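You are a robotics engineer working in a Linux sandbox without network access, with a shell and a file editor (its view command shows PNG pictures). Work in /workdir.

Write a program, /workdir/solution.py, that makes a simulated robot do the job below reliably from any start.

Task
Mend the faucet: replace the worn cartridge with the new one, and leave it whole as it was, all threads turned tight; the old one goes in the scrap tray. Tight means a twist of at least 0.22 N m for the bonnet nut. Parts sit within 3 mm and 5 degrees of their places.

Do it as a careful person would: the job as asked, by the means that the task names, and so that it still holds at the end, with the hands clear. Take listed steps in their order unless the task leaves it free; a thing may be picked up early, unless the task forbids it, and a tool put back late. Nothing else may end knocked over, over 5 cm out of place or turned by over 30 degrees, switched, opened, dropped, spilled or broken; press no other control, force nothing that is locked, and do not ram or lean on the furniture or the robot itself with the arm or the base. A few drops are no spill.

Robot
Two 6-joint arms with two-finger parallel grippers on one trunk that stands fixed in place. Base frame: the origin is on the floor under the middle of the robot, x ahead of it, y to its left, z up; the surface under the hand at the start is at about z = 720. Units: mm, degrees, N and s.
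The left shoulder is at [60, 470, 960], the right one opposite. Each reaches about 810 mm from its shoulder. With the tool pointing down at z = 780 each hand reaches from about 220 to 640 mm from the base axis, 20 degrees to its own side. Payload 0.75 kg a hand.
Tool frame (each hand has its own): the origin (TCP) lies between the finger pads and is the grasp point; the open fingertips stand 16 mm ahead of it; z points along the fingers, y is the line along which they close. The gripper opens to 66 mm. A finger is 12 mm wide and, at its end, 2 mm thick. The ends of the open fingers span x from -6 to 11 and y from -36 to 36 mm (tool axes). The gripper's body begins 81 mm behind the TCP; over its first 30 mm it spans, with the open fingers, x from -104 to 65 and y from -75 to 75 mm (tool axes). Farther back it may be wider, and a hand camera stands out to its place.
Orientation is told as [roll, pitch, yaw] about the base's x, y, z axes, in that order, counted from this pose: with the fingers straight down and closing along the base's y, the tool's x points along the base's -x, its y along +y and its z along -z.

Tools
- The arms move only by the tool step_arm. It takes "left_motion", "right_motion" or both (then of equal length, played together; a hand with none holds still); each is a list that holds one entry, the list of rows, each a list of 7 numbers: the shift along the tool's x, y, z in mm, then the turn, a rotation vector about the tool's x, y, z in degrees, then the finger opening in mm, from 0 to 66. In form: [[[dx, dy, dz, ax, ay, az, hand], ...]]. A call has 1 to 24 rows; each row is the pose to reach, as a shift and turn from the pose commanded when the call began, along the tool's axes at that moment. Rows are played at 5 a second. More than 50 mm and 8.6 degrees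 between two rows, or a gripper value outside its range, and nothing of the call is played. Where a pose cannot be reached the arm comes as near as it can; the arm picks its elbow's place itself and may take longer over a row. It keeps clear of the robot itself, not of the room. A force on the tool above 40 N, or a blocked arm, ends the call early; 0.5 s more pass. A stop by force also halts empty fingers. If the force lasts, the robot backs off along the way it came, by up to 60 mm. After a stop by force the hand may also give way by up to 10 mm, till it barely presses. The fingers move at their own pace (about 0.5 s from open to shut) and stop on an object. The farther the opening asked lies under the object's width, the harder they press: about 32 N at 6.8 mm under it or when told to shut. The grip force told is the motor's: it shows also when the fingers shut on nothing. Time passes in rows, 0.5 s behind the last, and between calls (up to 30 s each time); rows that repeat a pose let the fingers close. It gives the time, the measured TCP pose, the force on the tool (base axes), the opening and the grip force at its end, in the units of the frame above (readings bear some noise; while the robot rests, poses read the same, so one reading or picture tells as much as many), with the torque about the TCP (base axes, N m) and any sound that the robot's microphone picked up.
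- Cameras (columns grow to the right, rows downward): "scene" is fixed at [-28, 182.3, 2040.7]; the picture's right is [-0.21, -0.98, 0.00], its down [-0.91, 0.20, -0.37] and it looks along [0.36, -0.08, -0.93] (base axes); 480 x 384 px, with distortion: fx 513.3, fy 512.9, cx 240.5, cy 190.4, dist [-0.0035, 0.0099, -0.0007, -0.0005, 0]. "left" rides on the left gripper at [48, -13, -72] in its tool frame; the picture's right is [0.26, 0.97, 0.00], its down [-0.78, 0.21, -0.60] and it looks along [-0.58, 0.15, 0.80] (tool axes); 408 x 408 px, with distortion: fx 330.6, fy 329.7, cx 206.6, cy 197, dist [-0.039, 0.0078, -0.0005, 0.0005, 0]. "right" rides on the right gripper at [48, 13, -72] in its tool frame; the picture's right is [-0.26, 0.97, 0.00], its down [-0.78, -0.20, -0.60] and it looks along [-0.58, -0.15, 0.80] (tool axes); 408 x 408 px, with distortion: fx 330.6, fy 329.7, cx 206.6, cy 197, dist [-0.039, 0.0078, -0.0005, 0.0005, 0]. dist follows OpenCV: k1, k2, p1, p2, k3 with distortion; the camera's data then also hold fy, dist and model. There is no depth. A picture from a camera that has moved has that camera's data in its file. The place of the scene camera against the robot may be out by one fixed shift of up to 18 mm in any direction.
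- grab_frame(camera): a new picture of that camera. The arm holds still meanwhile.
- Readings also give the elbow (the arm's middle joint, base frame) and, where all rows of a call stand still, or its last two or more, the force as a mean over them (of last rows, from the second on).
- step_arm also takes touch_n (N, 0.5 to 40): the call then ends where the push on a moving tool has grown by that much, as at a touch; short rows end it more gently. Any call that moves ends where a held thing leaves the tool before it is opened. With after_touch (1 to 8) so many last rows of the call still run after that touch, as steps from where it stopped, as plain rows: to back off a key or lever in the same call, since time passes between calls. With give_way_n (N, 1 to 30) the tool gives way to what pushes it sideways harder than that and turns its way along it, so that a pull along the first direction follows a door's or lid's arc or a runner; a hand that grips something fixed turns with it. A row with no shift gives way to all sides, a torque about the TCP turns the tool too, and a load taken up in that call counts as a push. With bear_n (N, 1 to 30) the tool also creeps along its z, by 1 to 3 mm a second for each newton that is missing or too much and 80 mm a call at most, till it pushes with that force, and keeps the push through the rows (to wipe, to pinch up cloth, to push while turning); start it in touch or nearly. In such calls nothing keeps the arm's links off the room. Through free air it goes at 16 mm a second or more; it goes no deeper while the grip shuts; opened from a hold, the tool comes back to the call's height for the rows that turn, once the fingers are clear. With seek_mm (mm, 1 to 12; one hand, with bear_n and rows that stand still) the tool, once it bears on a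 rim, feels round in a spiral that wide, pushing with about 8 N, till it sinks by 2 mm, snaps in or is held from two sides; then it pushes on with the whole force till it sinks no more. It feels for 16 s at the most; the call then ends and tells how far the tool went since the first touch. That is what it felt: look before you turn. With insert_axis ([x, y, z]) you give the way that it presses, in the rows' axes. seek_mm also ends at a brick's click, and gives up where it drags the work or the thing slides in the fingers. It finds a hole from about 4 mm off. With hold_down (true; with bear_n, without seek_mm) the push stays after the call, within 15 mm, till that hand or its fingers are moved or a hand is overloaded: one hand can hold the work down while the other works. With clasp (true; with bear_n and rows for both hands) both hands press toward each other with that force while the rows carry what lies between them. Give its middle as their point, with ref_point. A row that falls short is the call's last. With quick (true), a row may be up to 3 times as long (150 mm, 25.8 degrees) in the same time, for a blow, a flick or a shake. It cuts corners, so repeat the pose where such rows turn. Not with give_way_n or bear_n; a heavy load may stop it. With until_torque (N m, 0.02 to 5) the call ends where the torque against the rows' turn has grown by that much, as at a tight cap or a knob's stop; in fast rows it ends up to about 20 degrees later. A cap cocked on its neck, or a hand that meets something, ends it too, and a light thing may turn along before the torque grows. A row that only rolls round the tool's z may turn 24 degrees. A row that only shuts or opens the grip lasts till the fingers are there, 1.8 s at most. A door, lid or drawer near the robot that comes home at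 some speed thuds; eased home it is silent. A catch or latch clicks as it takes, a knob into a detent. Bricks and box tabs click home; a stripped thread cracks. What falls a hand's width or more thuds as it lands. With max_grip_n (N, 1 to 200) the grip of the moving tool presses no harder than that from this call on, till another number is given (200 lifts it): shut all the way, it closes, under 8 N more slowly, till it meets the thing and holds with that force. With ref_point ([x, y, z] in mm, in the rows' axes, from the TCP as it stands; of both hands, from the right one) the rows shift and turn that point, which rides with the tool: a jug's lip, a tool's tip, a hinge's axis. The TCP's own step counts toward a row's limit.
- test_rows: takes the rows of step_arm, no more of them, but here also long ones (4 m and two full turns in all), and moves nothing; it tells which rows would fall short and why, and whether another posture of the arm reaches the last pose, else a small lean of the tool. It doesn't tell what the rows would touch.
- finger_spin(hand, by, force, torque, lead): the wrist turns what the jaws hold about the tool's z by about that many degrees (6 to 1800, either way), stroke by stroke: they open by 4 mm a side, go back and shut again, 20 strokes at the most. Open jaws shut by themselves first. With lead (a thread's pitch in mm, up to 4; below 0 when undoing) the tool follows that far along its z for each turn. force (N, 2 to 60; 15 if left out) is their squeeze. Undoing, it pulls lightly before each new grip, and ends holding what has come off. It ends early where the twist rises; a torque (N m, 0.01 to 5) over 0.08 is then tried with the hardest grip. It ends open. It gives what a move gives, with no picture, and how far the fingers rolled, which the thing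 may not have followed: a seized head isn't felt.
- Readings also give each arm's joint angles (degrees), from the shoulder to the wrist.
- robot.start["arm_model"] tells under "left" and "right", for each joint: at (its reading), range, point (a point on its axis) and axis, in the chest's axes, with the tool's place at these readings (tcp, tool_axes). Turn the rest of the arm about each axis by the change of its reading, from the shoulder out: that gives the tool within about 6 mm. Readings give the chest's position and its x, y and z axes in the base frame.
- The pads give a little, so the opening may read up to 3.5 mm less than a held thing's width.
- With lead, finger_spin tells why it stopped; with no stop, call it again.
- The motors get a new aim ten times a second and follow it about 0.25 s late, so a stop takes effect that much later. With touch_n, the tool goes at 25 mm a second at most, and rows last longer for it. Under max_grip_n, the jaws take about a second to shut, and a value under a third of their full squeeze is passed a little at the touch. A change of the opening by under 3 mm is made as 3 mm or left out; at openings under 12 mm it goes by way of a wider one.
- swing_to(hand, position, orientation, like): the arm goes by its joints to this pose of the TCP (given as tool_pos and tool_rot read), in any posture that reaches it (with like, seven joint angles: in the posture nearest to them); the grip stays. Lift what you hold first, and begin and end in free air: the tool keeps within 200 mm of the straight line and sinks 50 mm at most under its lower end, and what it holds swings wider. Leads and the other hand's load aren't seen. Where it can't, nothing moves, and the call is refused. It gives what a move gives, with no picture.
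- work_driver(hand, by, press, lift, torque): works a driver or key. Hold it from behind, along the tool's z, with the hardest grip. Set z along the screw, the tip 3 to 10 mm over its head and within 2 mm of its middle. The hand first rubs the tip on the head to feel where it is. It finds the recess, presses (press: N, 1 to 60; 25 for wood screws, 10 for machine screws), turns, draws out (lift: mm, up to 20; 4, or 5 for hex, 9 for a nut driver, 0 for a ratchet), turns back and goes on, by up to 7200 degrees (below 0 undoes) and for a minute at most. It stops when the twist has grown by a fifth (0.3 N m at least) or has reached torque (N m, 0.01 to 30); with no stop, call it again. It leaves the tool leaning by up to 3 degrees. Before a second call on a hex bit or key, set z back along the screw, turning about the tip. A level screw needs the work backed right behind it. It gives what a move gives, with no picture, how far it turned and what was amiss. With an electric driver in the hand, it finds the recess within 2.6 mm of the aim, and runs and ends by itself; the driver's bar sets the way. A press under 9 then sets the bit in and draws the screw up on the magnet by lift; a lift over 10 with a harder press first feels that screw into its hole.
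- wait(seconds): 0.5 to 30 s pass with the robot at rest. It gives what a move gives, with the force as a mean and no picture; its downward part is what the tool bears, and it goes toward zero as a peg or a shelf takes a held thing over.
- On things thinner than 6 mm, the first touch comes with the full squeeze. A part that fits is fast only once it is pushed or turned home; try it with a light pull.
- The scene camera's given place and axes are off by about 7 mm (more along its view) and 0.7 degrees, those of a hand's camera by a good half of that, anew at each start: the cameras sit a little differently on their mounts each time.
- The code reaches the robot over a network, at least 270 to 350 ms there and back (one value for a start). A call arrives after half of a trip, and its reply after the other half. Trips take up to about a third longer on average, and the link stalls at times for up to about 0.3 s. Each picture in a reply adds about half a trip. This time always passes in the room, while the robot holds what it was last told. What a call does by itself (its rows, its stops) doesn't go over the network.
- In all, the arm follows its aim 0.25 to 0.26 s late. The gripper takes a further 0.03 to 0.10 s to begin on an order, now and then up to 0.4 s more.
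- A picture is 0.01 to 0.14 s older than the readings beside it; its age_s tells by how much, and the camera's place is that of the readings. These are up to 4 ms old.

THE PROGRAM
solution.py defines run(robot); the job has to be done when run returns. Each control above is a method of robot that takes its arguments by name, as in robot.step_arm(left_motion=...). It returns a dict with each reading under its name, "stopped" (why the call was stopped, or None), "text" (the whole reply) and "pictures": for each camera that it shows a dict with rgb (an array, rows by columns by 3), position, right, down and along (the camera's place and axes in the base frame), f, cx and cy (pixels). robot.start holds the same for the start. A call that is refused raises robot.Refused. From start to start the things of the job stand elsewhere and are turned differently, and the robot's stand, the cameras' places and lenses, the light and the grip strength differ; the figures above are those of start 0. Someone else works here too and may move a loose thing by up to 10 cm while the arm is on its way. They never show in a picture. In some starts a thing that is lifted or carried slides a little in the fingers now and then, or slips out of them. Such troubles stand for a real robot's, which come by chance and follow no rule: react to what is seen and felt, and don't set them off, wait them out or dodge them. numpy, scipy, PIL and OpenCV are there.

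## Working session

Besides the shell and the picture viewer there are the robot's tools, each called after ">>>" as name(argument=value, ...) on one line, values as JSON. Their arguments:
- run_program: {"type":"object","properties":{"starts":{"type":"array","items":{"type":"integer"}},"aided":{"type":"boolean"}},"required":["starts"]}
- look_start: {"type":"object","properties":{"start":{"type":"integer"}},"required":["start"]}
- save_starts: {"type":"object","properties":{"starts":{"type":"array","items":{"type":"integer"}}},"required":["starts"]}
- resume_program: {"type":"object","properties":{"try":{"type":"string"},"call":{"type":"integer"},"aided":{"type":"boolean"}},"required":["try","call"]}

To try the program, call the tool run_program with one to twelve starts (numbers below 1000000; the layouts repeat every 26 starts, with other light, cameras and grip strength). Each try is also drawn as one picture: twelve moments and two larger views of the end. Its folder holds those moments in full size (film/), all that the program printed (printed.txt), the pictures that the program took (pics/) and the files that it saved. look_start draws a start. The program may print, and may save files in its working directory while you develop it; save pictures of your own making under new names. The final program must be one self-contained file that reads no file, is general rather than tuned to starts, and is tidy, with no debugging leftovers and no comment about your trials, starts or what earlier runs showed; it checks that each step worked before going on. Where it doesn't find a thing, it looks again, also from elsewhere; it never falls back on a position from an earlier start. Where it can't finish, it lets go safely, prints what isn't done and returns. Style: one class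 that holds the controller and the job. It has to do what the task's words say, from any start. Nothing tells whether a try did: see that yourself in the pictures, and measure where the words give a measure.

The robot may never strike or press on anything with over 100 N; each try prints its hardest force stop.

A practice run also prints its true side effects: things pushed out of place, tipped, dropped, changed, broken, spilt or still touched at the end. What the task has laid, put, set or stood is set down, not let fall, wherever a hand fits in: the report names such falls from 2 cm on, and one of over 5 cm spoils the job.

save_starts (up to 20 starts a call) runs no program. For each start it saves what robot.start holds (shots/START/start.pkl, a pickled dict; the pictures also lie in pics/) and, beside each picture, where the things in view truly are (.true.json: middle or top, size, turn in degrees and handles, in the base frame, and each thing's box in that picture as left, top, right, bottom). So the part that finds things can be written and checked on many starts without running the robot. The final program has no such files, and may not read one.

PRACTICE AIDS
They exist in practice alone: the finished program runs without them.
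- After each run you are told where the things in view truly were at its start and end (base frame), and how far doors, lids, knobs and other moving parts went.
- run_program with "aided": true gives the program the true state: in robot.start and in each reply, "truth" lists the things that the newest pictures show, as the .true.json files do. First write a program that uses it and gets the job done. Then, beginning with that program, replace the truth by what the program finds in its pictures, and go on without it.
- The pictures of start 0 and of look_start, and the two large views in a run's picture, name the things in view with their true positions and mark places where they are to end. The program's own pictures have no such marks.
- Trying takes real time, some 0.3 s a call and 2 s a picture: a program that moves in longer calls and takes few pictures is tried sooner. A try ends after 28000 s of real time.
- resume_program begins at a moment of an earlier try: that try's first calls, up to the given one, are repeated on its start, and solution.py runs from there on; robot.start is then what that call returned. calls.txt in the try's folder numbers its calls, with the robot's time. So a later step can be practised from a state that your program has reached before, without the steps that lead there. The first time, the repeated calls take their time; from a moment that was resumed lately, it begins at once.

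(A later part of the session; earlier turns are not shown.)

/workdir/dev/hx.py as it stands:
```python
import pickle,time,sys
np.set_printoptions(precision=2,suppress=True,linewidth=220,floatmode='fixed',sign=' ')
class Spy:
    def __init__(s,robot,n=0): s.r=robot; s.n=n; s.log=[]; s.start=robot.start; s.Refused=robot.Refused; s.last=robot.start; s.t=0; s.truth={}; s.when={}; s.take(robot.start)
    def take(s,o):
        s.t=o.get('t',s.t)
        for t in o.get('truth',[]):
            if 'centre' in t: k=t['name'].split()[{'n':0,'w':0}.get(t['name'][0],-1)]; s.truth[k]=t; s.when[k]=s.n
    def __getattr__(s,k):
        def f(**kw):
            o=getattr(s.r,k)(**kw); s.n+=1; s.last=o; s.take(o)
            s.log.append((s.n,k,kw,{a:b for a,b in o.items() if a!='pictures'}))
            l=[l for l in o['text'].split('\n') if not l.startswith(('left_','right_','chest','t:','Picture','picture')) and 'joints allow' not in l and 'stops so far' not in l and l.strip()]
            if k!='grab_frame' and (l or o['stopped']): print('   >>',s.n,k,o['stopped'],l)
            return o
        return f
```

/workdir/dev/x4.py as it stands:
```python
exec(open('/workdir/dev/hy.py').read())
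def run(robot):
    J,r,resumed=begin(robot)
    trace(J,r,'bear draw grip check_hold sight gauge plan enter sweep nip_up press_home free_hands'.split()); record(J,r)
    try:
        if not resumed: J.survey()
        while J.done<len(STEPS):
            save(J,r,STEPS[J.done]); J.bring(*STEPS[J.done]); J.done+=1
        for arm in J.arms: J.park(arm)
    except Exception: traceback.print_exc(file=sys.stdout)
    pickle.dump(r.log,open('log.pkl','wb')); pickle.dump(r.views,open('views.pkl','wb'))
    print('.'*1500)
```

```bash
cd /workdir; wc -l src/*.py dev/x4.py dev/hy.py dev/hx.py; cat src/p1.py
```

```text
  566 src/p1.py
  177 src/p2.py
  246 src/p3.py
  222 src/p4.py
  231 src/p5.py
   12 dev/x4.py
   55 dev/hy.py
   16 dev/hx.py
 1525 total
"""Mend a faucet: strip it, scrap the worn cartridge, fit the new one and build it up again.

Units are mm, degrees and N. Poses are 4 x 4 matrices. A part's frame has its origin in the
middle of its underside, z up, and x toward its key or handle.
"""
import itertools
from types import SimpleNamespace

import cv2
import numpy as np
from scipy.optimize import least_squares
from scipy.spatial.transform import Rotation

TABLE = 720.0
HANDS = ("left", "right")
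JOINTS = [0, 1, 3, 4, 5, 6]
UP = np.array([0.0, 0.0, 1.0])
FINGERS_DOWN = np.diag([-1.0, 1.0, -1.0, 1.0])
ALONE = np.eye(4)
STIFFNESS = np.array([1.6, 1.75, 2.2, 0.3, 0.6, 0.23])  # of the joints, N m a degree
WRIST = 200.0  # from the wrist's centre to the TCP
REACH = 596.0  # from the shoulder to the wrist's centre
OPEN = 66.0
RIM = 129.0  # height of the faucet's threaded rim over the table
TIGHT = 0.48  # twist that the nut is turned to, N m, of which the wrist's friction takes a tenth
# How far an arm may be off: joint zeros, shift and tilt of its foot, shift and turn of its camera.
ARM_ERROR = np.array([1.5, 1.2, 1.2, 3, 3, 2, 3, 3, 3, .3, .3, .1, 4, 4, 5, .4, .4, .4])


# ---------------------------------------------------------------- poses

def pose(shift=(0, 0, 0), turn=(0, 0, 0)):
    matrix = np.eye(4)
    matrix[:3, :3] = cv2.Rodrigues(np.radians(np.asarray(turn, float)))[0]
    matrix[:3, 3] = shift
    return matrix


def from_axes(place, axes):
    return pose(place, Rotation.from_matrix(np.array(axes, float).T).as_rotvec(degrees=True))


def upright(place, yaw=0.0):
    return pose(place, (0, 0, yaw))


def inverse(matrix):
    return np.linalg.inv(matrix)


def carry(matrix, points):
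    return np.asarray(points, float) @ matrix[:3, :3].T + matrix[:3, 3]


def raised(matrix, height):
    return pose((0, 0, height)) @ matrix


def rotvec(matrix):
    return Rotation.from_matrix(matrix[:3, :3]).as_rotvec(degrees=True)


def nudged(matrix, step):
    """The pose shifted and turned along its own axes."""
    return matrix @ pose(step[:3], step[3:])


def between(first, second):
    """The step that takes the first pose to the second, along the first one's axes."""
    step = inverse(first) @ second
    return np.r_[step[:3, 3], rotvec(step)]


def gap_to(first, second):
    """The shift and turn from the first pose to the second, along the base's axes."""
    return np.r_[second[:3, 3] - first[:3, 3], rotvec(second @ inverse(first))]


def yaw_of(matrix):
    return np.degrees(np.arctan2(matrix[1, 0] - matrix[0, 1], matrix[0, 0] + matrix[1, 1]))


def tilt_of(matrix):
    return np.degrees(np.arccos(np.clip(matrix[2, 2], -1, 1)))


def wrapped(angle):
    return (angle + 180) % 360 - 180


def norm(vector, axis=None):
    return np.linalg.norm(vector, axis=axis)


# ---------------------------------------------------------------- shapes

def rectangle(x0, x1, y0, y1):
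    return [(x0, y0), (x1, y0), (x1, y1), (x0, y1)]


def turned(corners, angle):
    return [tuple(carry(upright((0, 0, 0), angle), (x, y, 0))[:2]) for x, y in corners]


# wall: (radius, z) up the outside. hole: (radius, z of its floor). rings: edges (radius, z, x, y).
# blocks: (corners, bottom, top, rise along x, which edges show: top, bottom, vertical).
# berth: how much more room the arms give it.
CARTRIDGE = dict(
    wall=[(17.5, 0), (17.5, 34.5), (12, 34.6), (12, 49.5)],
    rings=[(17.5, 3, 0, 0), (17.5, 34.5, 0, 0), (12, 49.5, 0, 0)],
    blocks=[(rectangle(-5, 5, -5, 5), 49.5, 75.9, 0, "tbv"), (rectangle(16, 20.4, -2.3, 2.3), 1, 32.5, 0, "tv")])
SHAPES = dict(
    faucet=dict(
        wall=[(36, 38.6), (36, 42), (28.4, 47), (28.4, 120), (22.9, 120.1), (22.9, 129)],
        hole=(18.3, 95.4),
        rings=[(36, 38.6, 0, 0), (28.4, 120, 0, 0), (22.9, 129, 0, 0), (18.3, 126.6, 0, 0),
               (3.2, 95.4, -3.8, 7), (3.2, 95.4, -3.8, -7)],
        blocks=[(rectangle(-59.3, 59.3, -84.6, 84.6), 14, 38.6, 0, "t"),
                (rectangle(-80, 80, 45, 80), 0, 14, 0, ""), (rectangle(-80, 80, -80, -45), 0, 14, 0, ""),
                (turned(rectangle(20, 160, -11, 11), -68), 75, 118, 0, "")]),
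    lever=dict(
        wall=[(21.8, 0), (21.8, 21.4), (16.9, 28.8)],
        rings=[(21.8, 0, 0, 0), (21.8, 21.4, 0, 0), (16.9, 28.8, 0, 0), (2.9, 28.8, 0, 5), (2.9, 28.8, 0, -5)],
        blocks=[(rectangle(15, 82, -9.3, 9.3), 16, 22.3, 0.11, "t")]),
    dome=dict(
        wall=[(28.4, 0), (28.4, 25), (24.4, 30), (13.3, 32)],
        hole=(13.3, -1),
        rings=[(28.4, 0, 0, 0), (28.4, 25, 0, 0), (24.4, 30, 0, 0), (13.3, 32, 0, 0)]),
    nut=dict(
        wall=[(25.5, 0), (25.5, 11.4)],
        hole=(12.4, -1),
        rings=[(25.5, 0, 0, 0), (25.5, 11.4, 0, 0), (12.4, 22.4, 0, 0)],
        blocks=[([turned([(20.8, 0)], a)[0] for a in range(0, 360, 60)], 10, 22.4, 0, "t")]),
    worn=CARTRIDGE,
    new=CARTRIDGE,
    tray=dict(
        blocks=[(rectangle(-65, 65, 45, 50), 0, 28, 0, "t"), (rectangle(-65, 65, -50, -45), 0, 28, 0, "t"),
                (rectangle(60, 65, -50, 50), 0, 28, 0, "t"), (rectangle(-65, -60, -50, 50), 0, 28, 0, "t")]),
    leaflet=dict(blocks=[(rectangle(0, 302, -210, 210), -60, 0, 0, "")], berth=18),
    table=dict(blocks=[(rectangle(-2000, 2000, -2000, 2000), -200, 0, 0, "")], berth=-4),
    trunk=dict(blocks=[(rectangle(-250, 185, -590, 590), 790, 840, 0, "")], berth=10))

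ANY_TURN = sorted(range(-160, 181, 20), key=abs)
# seat: height of its underside on the faucet. entry: how far above the seat it first meets its fit.
# grip: height of the TCP above its underside. width: what the jaws close on.
# turns: how the hand may be turned on it, the best first. vague: how little its own turn is known.
# top: height and opening at which the fingertips can press it home.
PARTS = dict(
    lever=dict(seat=153.0, entry=17.5, grip=21.0, width=43.6, vague=8, top=(28.8, 0),
               turns=(0, 25, -25, 180, 155, -155, 50, -50, 130, -130)),
    dome=dict(seat=120.0, entry=12.5, grip=25.0, width=56.8, vague=0.01, top=(31.3, 34), turns=ANY_TURN),
    nut=dict(seat=121.0, entry=11.0, grip=21.0, width=51.0, vague=17, turns=ANY_TURN),
    worn=dict(seat=94.5, entry=34.5, grip=69.0, width=10.0, vague=25, turns=(0, 90, -90, 180)),
    new=dict(seat=94.5, entry=34.5, grip=69.0, width=10.0, vague=25, top=(49.5, 16), turns=(0, 90, -90, 180)))
NAMES = dict(lever="lever", dome="dome", nut="bonnet nut", worn="worn cartridge", new="new cartridge", tray="scrap tray")
STEPS = (("lever", "table"), ("dome", "table"), ("nut", "table"), ("worn", "tray"),
         ("new", "faucet"), ("nut", "faucet"), ("dome", "faucet"), ("lever", "faucet"))
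ROUND = ("dome", "nut")
SNAPPING = ("dome", "lever")
CARTRIDGES = ("worn", "new")


def finger_shape(width):
    """The edges of the two fingers that the hand's camera sees, in the tool frame."""
    lines = []
    for side in (-1, 1):
        flip = np.array([1, side, 1])
        inner = width / 2 + 0.05
        lines += [(flip * (8.6, inner + 3.1, 13), flip * (12.6, inner + 11.8, -7)),
                  (flip * (7.0, inner, 16), flip * (-0.8, inner, 16)),
                  (flip * (-2.8, inner + 0.3, 13), flip * (-19.6, inner + 5.0, -34))]
    return dict(lines=lines)


def outline(shape, eye):
    """Points on a shape's edges and contours as seen from the eye, with the edges' directions."""
    points, along = [], []
    lines = list(shape.get("lines", []))
    for radius, z, x, y in shape.get("rings", []):
        t = np.linspace(0, 2 * np.pi, max(16, int(2.5 * radius)), endpoint=False)
        points.append(np.c_[x + radius * np.cos(t), y + radius * np.sin(t), z + 0 * t])
        along.append(np.c_[-np.sin(t), np.cos(t), 0 * t])
    wall = shape.get("wall", [])
    for (r0, z0), (r1, z1) in zip(wall, wall[1:]):
        if z1 - z0 > 9 and r0 == r1:
            spread = np.arccos(min(1, r0 / (np.hypot(*eye[:2]) + 1e-6)))
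            for t in np.arctan2(eye[1], eye[0]) + np.array([-spread, spread]):
                lines.append([(r0 * np.cos(t), r0 * np.sin(t), z) for z in (z0, z1)])
    for corners, bottom, top, rise, shown in shape.get("blocks", []):
        for a, b in zip(corners, corners[1:] + corners[:1]):
            for kind, ends in (("t", ((a, top), (b, top))), ("b", ((a, bottom), (b, bottom))),
                               ("v", ((a, bottom), (a, top)))):
                if kind in shown:
                    lines.append([(x, y, z + rise * x) for (x, y), z in ends])
    for a, b in np.array(lines, float):
        count = max(2, int(0.7 * norm(b - a) ** 0.8))
        points.append(a + np.linspace(0, 1, count + 2)[1:-1, None] * (b - a))
        along.append(np.tile((b - a) / norm(b - a), (count, 1)))
    return np.vstack(points), np.vstack(along)


def inside(shape, points, skin=0.3):
    x, y, z = np.moveaxis(points, -1, 0)
    radius = np.hypot(x, y)
    solid = np.zeros(x.shape, bool)
    if "wall" in shape:
        r, h = np.array(shape["wall"], float).T
        solid = (z > h[0] + skin) & (z < h[-1] - skin) & (radius < np.interp(z + skin, h, r) - skin)
    for corners, bottom, top, rise, _ in shape.get("blocks", []):
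        block = (z - rise * x > bottom + skin) & (z - rise * x < top - skin)
        for (xa, ya), (xb, yb) in zip(corners, corners[1:] + corners[:1]):
            block &= (xb - xa) * (y - ya) - (yb - ya) * (x - xa) > skin * np.hypot(xb - xa, yb - ya)
        solid |= block
    if "hole" in shape:
        solid &= (radius > shape["hole"][0] + skin) | (z < shape["hole"][1] - skin)
    return solid


def hidden(points, eye, solids):
    """Which points one of the solids (shape, pose) hides from the eye."""
    toward = (eye - points) / norm(eye - points, 1)[:, None]
    rays = points[:, None] + np.r_[1:12:1.5, 13:40:3, 40:190:6][None, :, None] * toward[:, None]
    covered = np.zeros(len(points), bool)
    for shape, place in solids:
        covered |= inside(shape, carry(inverse(place), rays)).any(1)
    return covered


# ---------------------------------------------------------------- pictures

def camera_pose(picture):
    return from_axes(picture["position"], [picture[key] for key in ("right", "down", "along")])


def make_view(picture, camera):
    """A picture made ready for measuring: its edge strengths and its colours with the cast taken out."""
    rgb = cv2.GaussianBlur(np.float32(picture["rgb"]), (0, 0), 0.8)
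    gx, gy = (cv2.Scharr(rgb, -1, *order, scale=1 / 32) for order in ((1, 0), (0, 1)))
    lit = rgb[rgb.min(2) > 0.5 * np.percentile(rgb.min(2), 80)]
    return dict(
        camera=camera,
        focus=np.array([picture["f"], picture.get("fy", picture["f"])]),
        centre=np.array([picture["cx"], picture["cy"]]),
        dist=np.array(picture.get("dist", np.zeros(5)), float),
        colour=rgb / np.float32(np.median(lit, 0)),
        tensor=np.dstack([(gx * gx - gy * gy).mean(2), 2 * (gx * gy).mean(2)]),
        grain=max(2.5, 2.2 * float(np.median(np.sqrt((gx * gx + gy * gy).mean(2))))),
        free=np.pad(np.ones(np.array(rgb.shape[:2]) - 6, np.float32), 3))


def project(view, points):
    local = carry(inverse(view["camera"]), points)
    x, y = np.moveaxis(np.clip(local[..., :2] / np.maximum(local[..., 2:], 1), -1.5, 1.5), -1, 0)
    k1, k2, p1, p2, k3 = view["dist"]
    r = x * x + y * y
    scale = 1 + r * (k1 + r * (k2 + r * k3))
    bent = np.stack([x * scale + 2 * p1 * x * y + p2 * (r + 2 * x * x),
                     y * scale + p1 * (r + 2 * y * y) + 2 * p2 * x * y], -1)
    return bent * view["focus"] + view["centre"]


def sight_line(view, pixel):
    flat = np.array([[(pixel - view["centre"]) / view["focus"]]])
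    return view["camera"][:3, :3] @ np.r_[cv2.undistortPoints(flat, np.eye(3), view["dist"]).ravel(), 1]


def on_level(view, pixel, z):
    """Where the line of sight through a pixel meets the height z."""
    eye, line = view["camera"][:3, 3], sight_line(view, pixel)
    return eye + line * (z - eye[2]) / min(line[2], -1e-3)


def sample(image, pixels):
    flat = np.float32(pixels).reshape(-1, 2)
    grid = np.pad(flat, ((0, -len(flat) % 1024 or 1024), (0, 0))).reshape(-1, 1024, 2)
    values = cv2.remap(image, grid, None, cv2.INTER_LINEAR).reshape(-1, *image.shape[2:])
    return values[:len(flat)].reshape(*pixels.shape[:-1], *image.shape[2:])


def across(tensor, normal):
    """The strength of edges that have this normal."""
    nx, ny = np.moveaxis(normal, -1, 0)
    return np.sqrt(np.maximum(tensor[..., 0] * (nx * nx - ny * ny) + tensor[..., 1] * 2 * nx * ny, 0))


def drawn(view, place, points, along):
    """Where edge points fall in the picture, and the edges' normals there."""
    pixels = project(view, carry(place, points))
    tangent = project(view, carry(place, points + 0.2 * along)) - pixels
    return pixels, tangent[:, ::-1] * (1, -1) / (norm(tangent, 1)[:, None] + 1e-9)


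def seen_edges(view, group, place, blockers):
    """The edge points of a rigid group of (shape, pose) that nothing solid hides, in the group's frame."""
    eye = carry(inverse(place), view["camera"][:3, 3])
    edges = [(local, *outline(shape, carry(inverse(local), eye))) for shape, local in group]
    points = np.vstack([carry(local, p) for local, p, _ in edges])
    along = np.vstack([t @ local[:3, :3].T for local, _, t in edges])
    shown = ~hidden(points, eye, group + [(shape, inverse(place) @ at) for shape, at in blockers])
    return points[shown], along[shown]


def nearest_edges(view, pixels, normals, reach):
    """For each point: how far along its normal the likeliest edge lies, and how clear that edge is."""
    steps = np.arange(-reach - 1, reach + 1.1, 0.5)
    scan = pixels[:, None] + steps[None, :, None] * normals[:, None]
    sideways = normals[:, None, ::-1] * (1, -1)
    profile = sum(across(sample(view["tensor"], scan + k * sideways), normals[:, None]) for k in (-1.2, 0, 1.2)) / 3
    profile = (profile[:, :-2] + 2 * profile[:, 1:-1] + profile[:, 2:]) / 4
    before, peak, after, steps = profile[:, :-2], profile[:, 1:-1], profile[:, 2:], steps[2:-2]
    clear = peak ** 2 / (peak ** 2 + view["grain"] ** 2) * ((peak >= before) & (peak > after))
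    best = np.arange(len(pixels)), (clear * np.exp(-(steps / reach) ** 2)).argmax(1)
    bend = np.minimum(before[best] - 2 * peak[best] + after[best], -1e-6)
    return steps[best[1]] + np.clip(0.25 * (before[best] - after[best]) / bend, -0.5, 0.5), clear[best]


def refine(view, group, start, expected, spread, blockers=()):
    """Pull a pose onto the picture's edges. Gives the pose, its covariance and the share of edges found."""
    place, prior = start, np.diag(1 / np.square(spread))
    for reach, renew in ((6, True), (4, False), (3, True), (2, False), (2, False)):
        if renew:
            points, along = seen_edges(view, group, place, blockers)
            free = sample(view["free"], project(view, carry(place, points))) > 0.9
            if free.sum() < 20:
                return dict(pose=start, cov=inverse(prior), support=0.0, shown=0.0)
            points, along = points[free], along[free]
        pixels, normals = drawn(view, place, points, along)
        offsets, clear = nearest_edges(view, pixels, normals, reach)
        slopes = np.array([((project(view, carry(nudged(place, step), points)) - pixels) * normals).sum(1) * 100
                           for step in np.eye(6) / 100]).T
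        step, pull = np.zeros(6), prior @ between(place, expected)
        for softness in (0.5, 0.5, 0.3, 0.3, 0.3):
            misfit = offsets - slopes @ step
            weights = clear / (1 + (misfit / (softness * reach)) ** 2) ** 2
            information = slopes.T @ (slopes * weights[:, None]) + prior
            step = np.linalg.solve(information, slopes.T @ (weights * offsets) + pull)
        place = nudged(place, step)
    return dict(pose=place, cov=inverse(information), support=float(np.mean(clear * (abs(misfit) < 1))),
                shown=float(free.mean()))


def edge_maps(view, margin=120):
    """For twelve directions: how much an edge near each pixel stands out from its surroundings."""
    if "maps" not in view:
        maps = []
        for angle in np.radians(np.arange(0, 180, 15)):
            strength = np.float32(across(view["tensor"], np.array([np.cos(angle), np.sin(angle)]))) ** 2
            clear = cv2.dilate(strength / (strength + 2 * view["grain"] ** 2), np.ones((2, 2)), anchor=(0, 0))
            contrast = cv2.GaussianBlur(clear, (0, 0), 1) - cv2.GaussianBlur(clear, (0, 0), 7)
            maps.append(np.pad(contrast * view["free"], margin))
        view["maps"] = np.array(maps)
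    return view["maps"], margin


def search(view, group, expected, spread, window, tries, blockers=()):
    """Slide the outlines of poses near the expected one over the picture. Gives (score, pose), best first."""
    points, along = seen_edges(view, group, expected, blockers)
    if len(points) < 20:
        return []
    thin = max(1, len(points) // 160)
    points, along = points[::thin], along[::thin]
    maps, margin = edge_maps(view)
    patches = np.lib.stride_tricks.sliding_window_view(maps, (2 * window + 1,) * 2, (1, 2))
    steps = np.random.default_rng(0).uniform(-1.8, 1.8, (tries, 6)) * spread
    steps[0] = 0
    middle, results = points.mean(0), []
    anchor = carry(expected, middle)
    for step in steps:
        place = nudged(expected, step)
        depth = anchor - view["camera"][:3, 3]
        depth /= norm(depth)
        centre = anchor + depth * (depth @ (place[:3, 3] - expected[:3, 3]))
        place[:3, 3] += centre - carry(place, middle)
        pixels, normals = drawn(view, place, points, along)
        u, v = np.clip(np.int32(np.round(pixels)) + margin - window, 0, np.array(patches.shape[2:0:-1]) - 1).T
        bins = np.int32(np.round(np.degrees(np.arctan2(normals[:, 1], normals[:, 0])) / 15)) % 12
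        votes = patches[bins, v, u].mean(0)
        dv, du = np.unravel_index(votes.argmax(), votes.shape)
        results.append((float(votes.max()), place, centre, np.array([du, dv]) - window))
    best = []
    for score, place, centre, shift in sorted(results, key=lambda result: -result[0])[:4]:
        pixel = project(view, centre)
        distance = carry(inverse(view["camera"]), centre)[2]
        best.append((score, pose((sight_line(view, pixel + shift) - sight_line(view, pixel)) * distance) @ place))
    return best


def locate(view, group, expected, spread, window, tries, blockers=()):
    """The pose near the expected one that the picture's edges bear out best."""
    starts = [expected] + [place for _, place in search(view, group, expected, spread, window, tries, blockers)]
    fits = [refine(view, group, start, expected, spread, blockers) for start in starts]
    return max(fits, key=lambda fit: fit["support"] * min(1, 0.5 + fit["shown"]))


def tints(view):
    """How red, blue and yellow each pixel is."""
    if "tints" not in view:
        r, g, b = np.moveaxis(view["colour"], -1, 0)
        level = view["colour"].max(2) + 0.15
        view["tints"] = dict(red=(r - g - np.maximum(g - b, 0)) / level, blue=(b - r) / level,
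                             yellow=(np.minimum(r, 1.3 * g) - b) / level)
    return view["tints"]


def blobs(mask, least):
    """(pixel, area) of a mask's patches, the largest first."""
    count, _, stats, centres = cv2.connectedComponentsWithStats(np.uint8(mask))
    found = [(centres[i], stats[i, 4]) for i in range(1, count) if stats[i, 4] >= least]
    return sorted(found, key=lambda blob: -blob[1])


def lever_dots(view, z):
    """Poses of a lever whose red and blue dots would lie at the height z."""
    reds, blues = (blobs(tints(view)[name] * view["free"] > 0.22, 6)[:25] for name in ("red", "blue"))
    found = []
    for (red, red_area), (blue, blue_area) in itertools.product(reds, blues):
        a, b = on_level(view, red, z), on_level(view, blue, z)
        size = 2 * np.sqrt(red_area / np.pi) / (norm(red - blue) + 1e-6)
        misfit = abs(np.log(norm(b - a) / 10 + 1e-6)) + abs(np.log(red_area / blue_area)) / 3 + abs(size - 0.58)
        if misfit < 0.7:
            yaw = np.degrees(np.arctan2(b[1] - a[1], b[0] - a[0])) - 90
            found.append((misfit, upright((a + b) / 2 - 28.8 * UP, yaw)))
    return [place for _, place in sorted(found, key=lambda item: item[0])]


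PLAN_CORNER, PLAN_CELL, PLAN_SIZE = np.array([150.0, -600.0]), 4.0, (190, 300)


def plan_of(view, image, z):
    """An image of the view laid out on the level z, with x down the rows and y along them."""
    cells = np.stack(np.indices(PLAN_SIZE), -1) * PLAN_CELL + PLAN_CORNER
    return sample(image, project(view, np.dstack([cells, np.full(PLAN_SIZE, z)])))


def match_patches(plan, patches, yaws, count=1, allowed=1):
    """Where on a plan a pattern of weighted rectangles (x0, x1, y0, y1, weight) answers best."""
    half = int(max(np.hypot(max(map(abs, p[:2])), max(map(abs, p[2:4]))) for p in patches) / PLAN_CELL) + 1
    grid = np.dstack([*(np.indices((2 * half + 1,) * 2) - half) * PLAN_CELL, np.zeros((2 * half + 1,) * 2)])
    answers = []
    for yaw in yaws:
        x, y, _ = np.moveaxis(carry(upright((0, 0, 0), -yaw), grid), -1, 0)
        masks = [((x >= x0) & (x <= x1) & (y >= y0) & (y <= y1), weight) for x0, x1, y0, y1, weight in patches]
        kernel = sum(mask * weight / mask.sum() for mask, weight in masks)
        answers.append(cv2.filter2D(np.float32(plan), -1, np.float32(kernel)))
    best, turn, found = np.max(answers, 0) * allowed, np.argmax(answers, 0), []
    for _ in range(count):
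        cell = np.unravel_index(best.argmax(), best.shape)
        found.append((float(best[cell]), upright((*(np.array(cell) * PLAN_CELL + PLAN_CORNER), TABLE), yaws[turn[cell]])))
        cv2.circle(best, (int(cell[1]), int(cell[0])), 30, -1, -1)
    return found


def framed(half_x, half_y, rim, weight):
    """A rectangle that counts for a place, in a frame that counts against it."""
    x, y = half_x + rim, half_y + rim
    return [(-half_x, half_x, -half_y, half_y, 1), (half_x + 6, x, -y, y, -weight / 4), (-x, -half_x - 6, -y, y, -weight / 4),
            (-x, x, half_y + 6, y, -weight / 4), (-x, x, -y, -half_y - 6, -weight / 4)]


def faucet_guesses(view):
    """(strength, place) where the faucet may stand: on a slab thick with dark specks, with plain table round it."""
    colour = plan_of(view, view["colour"], TABLE + 39)
    grey = cv2.GaussianBlur(np.log(colour.max(2) + 0.3), (0, 0), 1.2)
    xx, yy, xy = (cv2.Sobel(grey, -1, *order) for order in ((2, 0), (0, 2), (1, 1)))
    specks = np.clip((xx + yy) / 2 - np.hypot((xx - yy) / 2, xy), 0.02, 0.12) * 100
    plain = (np.ptp(colour, axis=2) < 0.15) & (cv2.erode(plan_of(view, view["free"], TABLE + 39), np.ones((7, 7))) > 0.9)
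    return match_patches(np.where(plain, specks, 2), framed(62, 85, 70, 1), range(0, 180, 15), 3)


def leaflet_guess(view, faucet):
    """(score, pose) of the leaflet: a white sheet that leans back behind the faucet, brighter than what surrounds it."""
    white = cv2.morphologyEx(view["colour"].min(2), cv2.MORPH_CLOSE, np.ones((3, 3)))
    table = np.median(sample(white, project(view, carry(faucet, [(x, y, 0) for x in range(-120, 121, 30)
                                                                for y in (-250, -200, -150, 150, 200, 250)]))))
    paper = np.tanh(np.log(white / table + 1e-3) / 0.25).clip(0) * view["free"] + 0.5 * (1 - view["free"])
    rim = ([(0, y, 1, 0) for y in range(-200, 201, 25)]
           + [(x, 210 * side, 0, -side) for x in range(20, 200, 25) for side in (-1, 1)])
    pairs = np.array([[(x + k * dx, y + k * dy, 0) for x, y, dx, dy in rim] for k in (10, -10)], float)
    feet = np.array([(x, y, 0) for x in range(-330, -80, 8) for y in range(-240, 241, 8)], float)
    feet, best = feet @ faucet[:3, :3].T + faucet[:3, 3], (-1, None)
    for yaw in yaw_of(faucet) + np.arange(144, 217, 3):
        lean = upright((0, 0, 0), yaw) @ pose(turn=(0, -61.3, 0))
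        inner, outer = sample(paper, project(view, carry(lean, pairs)[:, None] + feet[:, None]))
        scores = (inner - outer).mean(1)
        best = max(best, (float(scores.max()), pose(feet[scores.argmax()]) @ lean), key=lambda guess: guess[0])
    return best


def tray_guess(view):
    red = plan_of(view, np.float32(tints(view)["red"] > 0.25), TABLE + 20)
    return match_patches(red, framed(62, 47, 30, 0.5), range(0, 180, 5))[0]


def tinted_spots(view, tint, z):
    """(strength, place) of the patches of a tint that have about the size of a part, the strongest first."""
    plan = plan_of(view, np.float32(np.clip(tints(view)[tint], 0, 0.6)), z)
    return match_patches(plan, framed(14, 14, 40, 1), [0], 4)


def tint_share(view, tint, points):
    """The share of these points, as far as the view shows them, that have a tint; None if it shows too few."""
    pixels = project(view, points)
    shown = sample(view["free"], pixels) > 0.9
    return float(np.mean(sample(np.float32(tints(view)[tint]), pixels)[shown] > 0.2)) if shown.sum() > 3 else None


def keyed(view, place, blockers):
    """Of the four turns that a cartridge's square stem allows, the one that its red rib bears out."""
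    rib = [(20.4, y, z) for y in (-1, 1) for z in range(6, 33, 5)] + [(x, y, 32.5) for x in (18.5, 19.5) for y in (-1, 0, 1)]
    scores = []
    for turn in (0, 90, 180, 270):
        turned_place = place @ pose(turn=turn * UP)
        points = carry(turned_place, rib)
        points = points[~hidden(points, view["camera"][:3, 3], [(CARTRIDGE, turned_place), *blockers])]
        share = tint_share(view, "red", points) if len(points) else None
        scores.append((0.3 if share is None else share - 0.1 / len(points), turned_place))
    return max(scores, key=lambda item: item[0])


def looks_right(view, name, place):
    """Whether a thing at this pose has the colour that it should have."""
    tint, radius, z = dict(new=("blue", 15, 34.5), worn=("blue", 15, 34.5), nut=("yellow", 16, 22.4),
                           dome=("yellow", 19, 31), lever=("yellow", 12, 29), tray=("red", 40, 4))[name]
    share = tint_share(view, tint, carry(place, [(*turned([(radius, 0)], a)[0], z) for a in range(0, 360, 15)]))
    return share is None or (share > 0.4) == (name in ("new", "nut", "tray"))


def find_part(view, name, expected, spread, window, blockers):
    """The fit of a thing near its expected pose, or None."""
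    group = [(SHAPES[name], ALONE)]
    fit = locate(view, group, expected, np.array(spread, float), window, 40, blockers)
    if name in CARTRIDGES:
        key, place = keyed(view, fit["pose"], blockers)
        fit = dict(refine(view, group, place, place, np.array(spread, float), blockers), key=key)
    return fit if fit["support"] > 0.45 and fit["shown"] > 0.3 and looks_right(view, name, fit["pose"]) else None


def standing_guesses(view, name, around, blockers):
    """Poses at which a thing may stand on the table about a place, the likeliest first."""
    if name == "lever":
        return lever_dots(view, TABLE + 28.8)[:3]
    if name == "tray":
        return [tray_guess(view)[1]]
    found = []
    for x, y in itertools.product(range(-160, 161, 40), repeat=2):
        spot = np.array([around[0] + x, around[1] + y, TABLE])
        distance = norm(spot - view["camera"][:3, 3])
        if sample(view["free"], project(view, spot + [[0, 0, 25]]))[0] > 0.5:
            found += search(view, [(SHAPES[name], ALONE)], upright(spot), np.array([0, 0, 0, 0, 0, PARTS[name]["vague"]]),
                            int(24 * view["focus"][0] / distance), 6, blockers)[:1]
    found = [(score, place) for score, place in found if looks_right(view, name, place)]
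    return [upright((*place[:2, 3], TABLE), yaw_of(place)) for _, place in sorted(found, key=lambda item: -item[0])[:4]]


def headroom(name):
    """How far above its seat a part is clear of the faucet and its stem."""
    return PARTS[name]["entry"] + 12.5 if name in CARTRIDGES else max(30, 182 - PARTS[name]["seat"])


def grasps(name, exact):
    """Poses of the tool in a part's frame, the best first. Exact work takes those from straight above."""
    part = PARTS[name]
    tilts = (0,) if exact else (0, 10, -10, 18, -18, 26, -26, 36, -36, 48, -48)
    shifts = ((0, 0),) if exact or name not in CARTRIDGES else ((0, 0), (9, 0), (9, 7), (9, -7))
    return [upright((part["grip"] + lift - 10) * UP, turn) @ pose(turn=(lean, tilt, 0)) @ pose(10 * UP, (180, 0, 0))
            for lift, lean in shifts for tilt in tilts for turn in part["turns"]]
```

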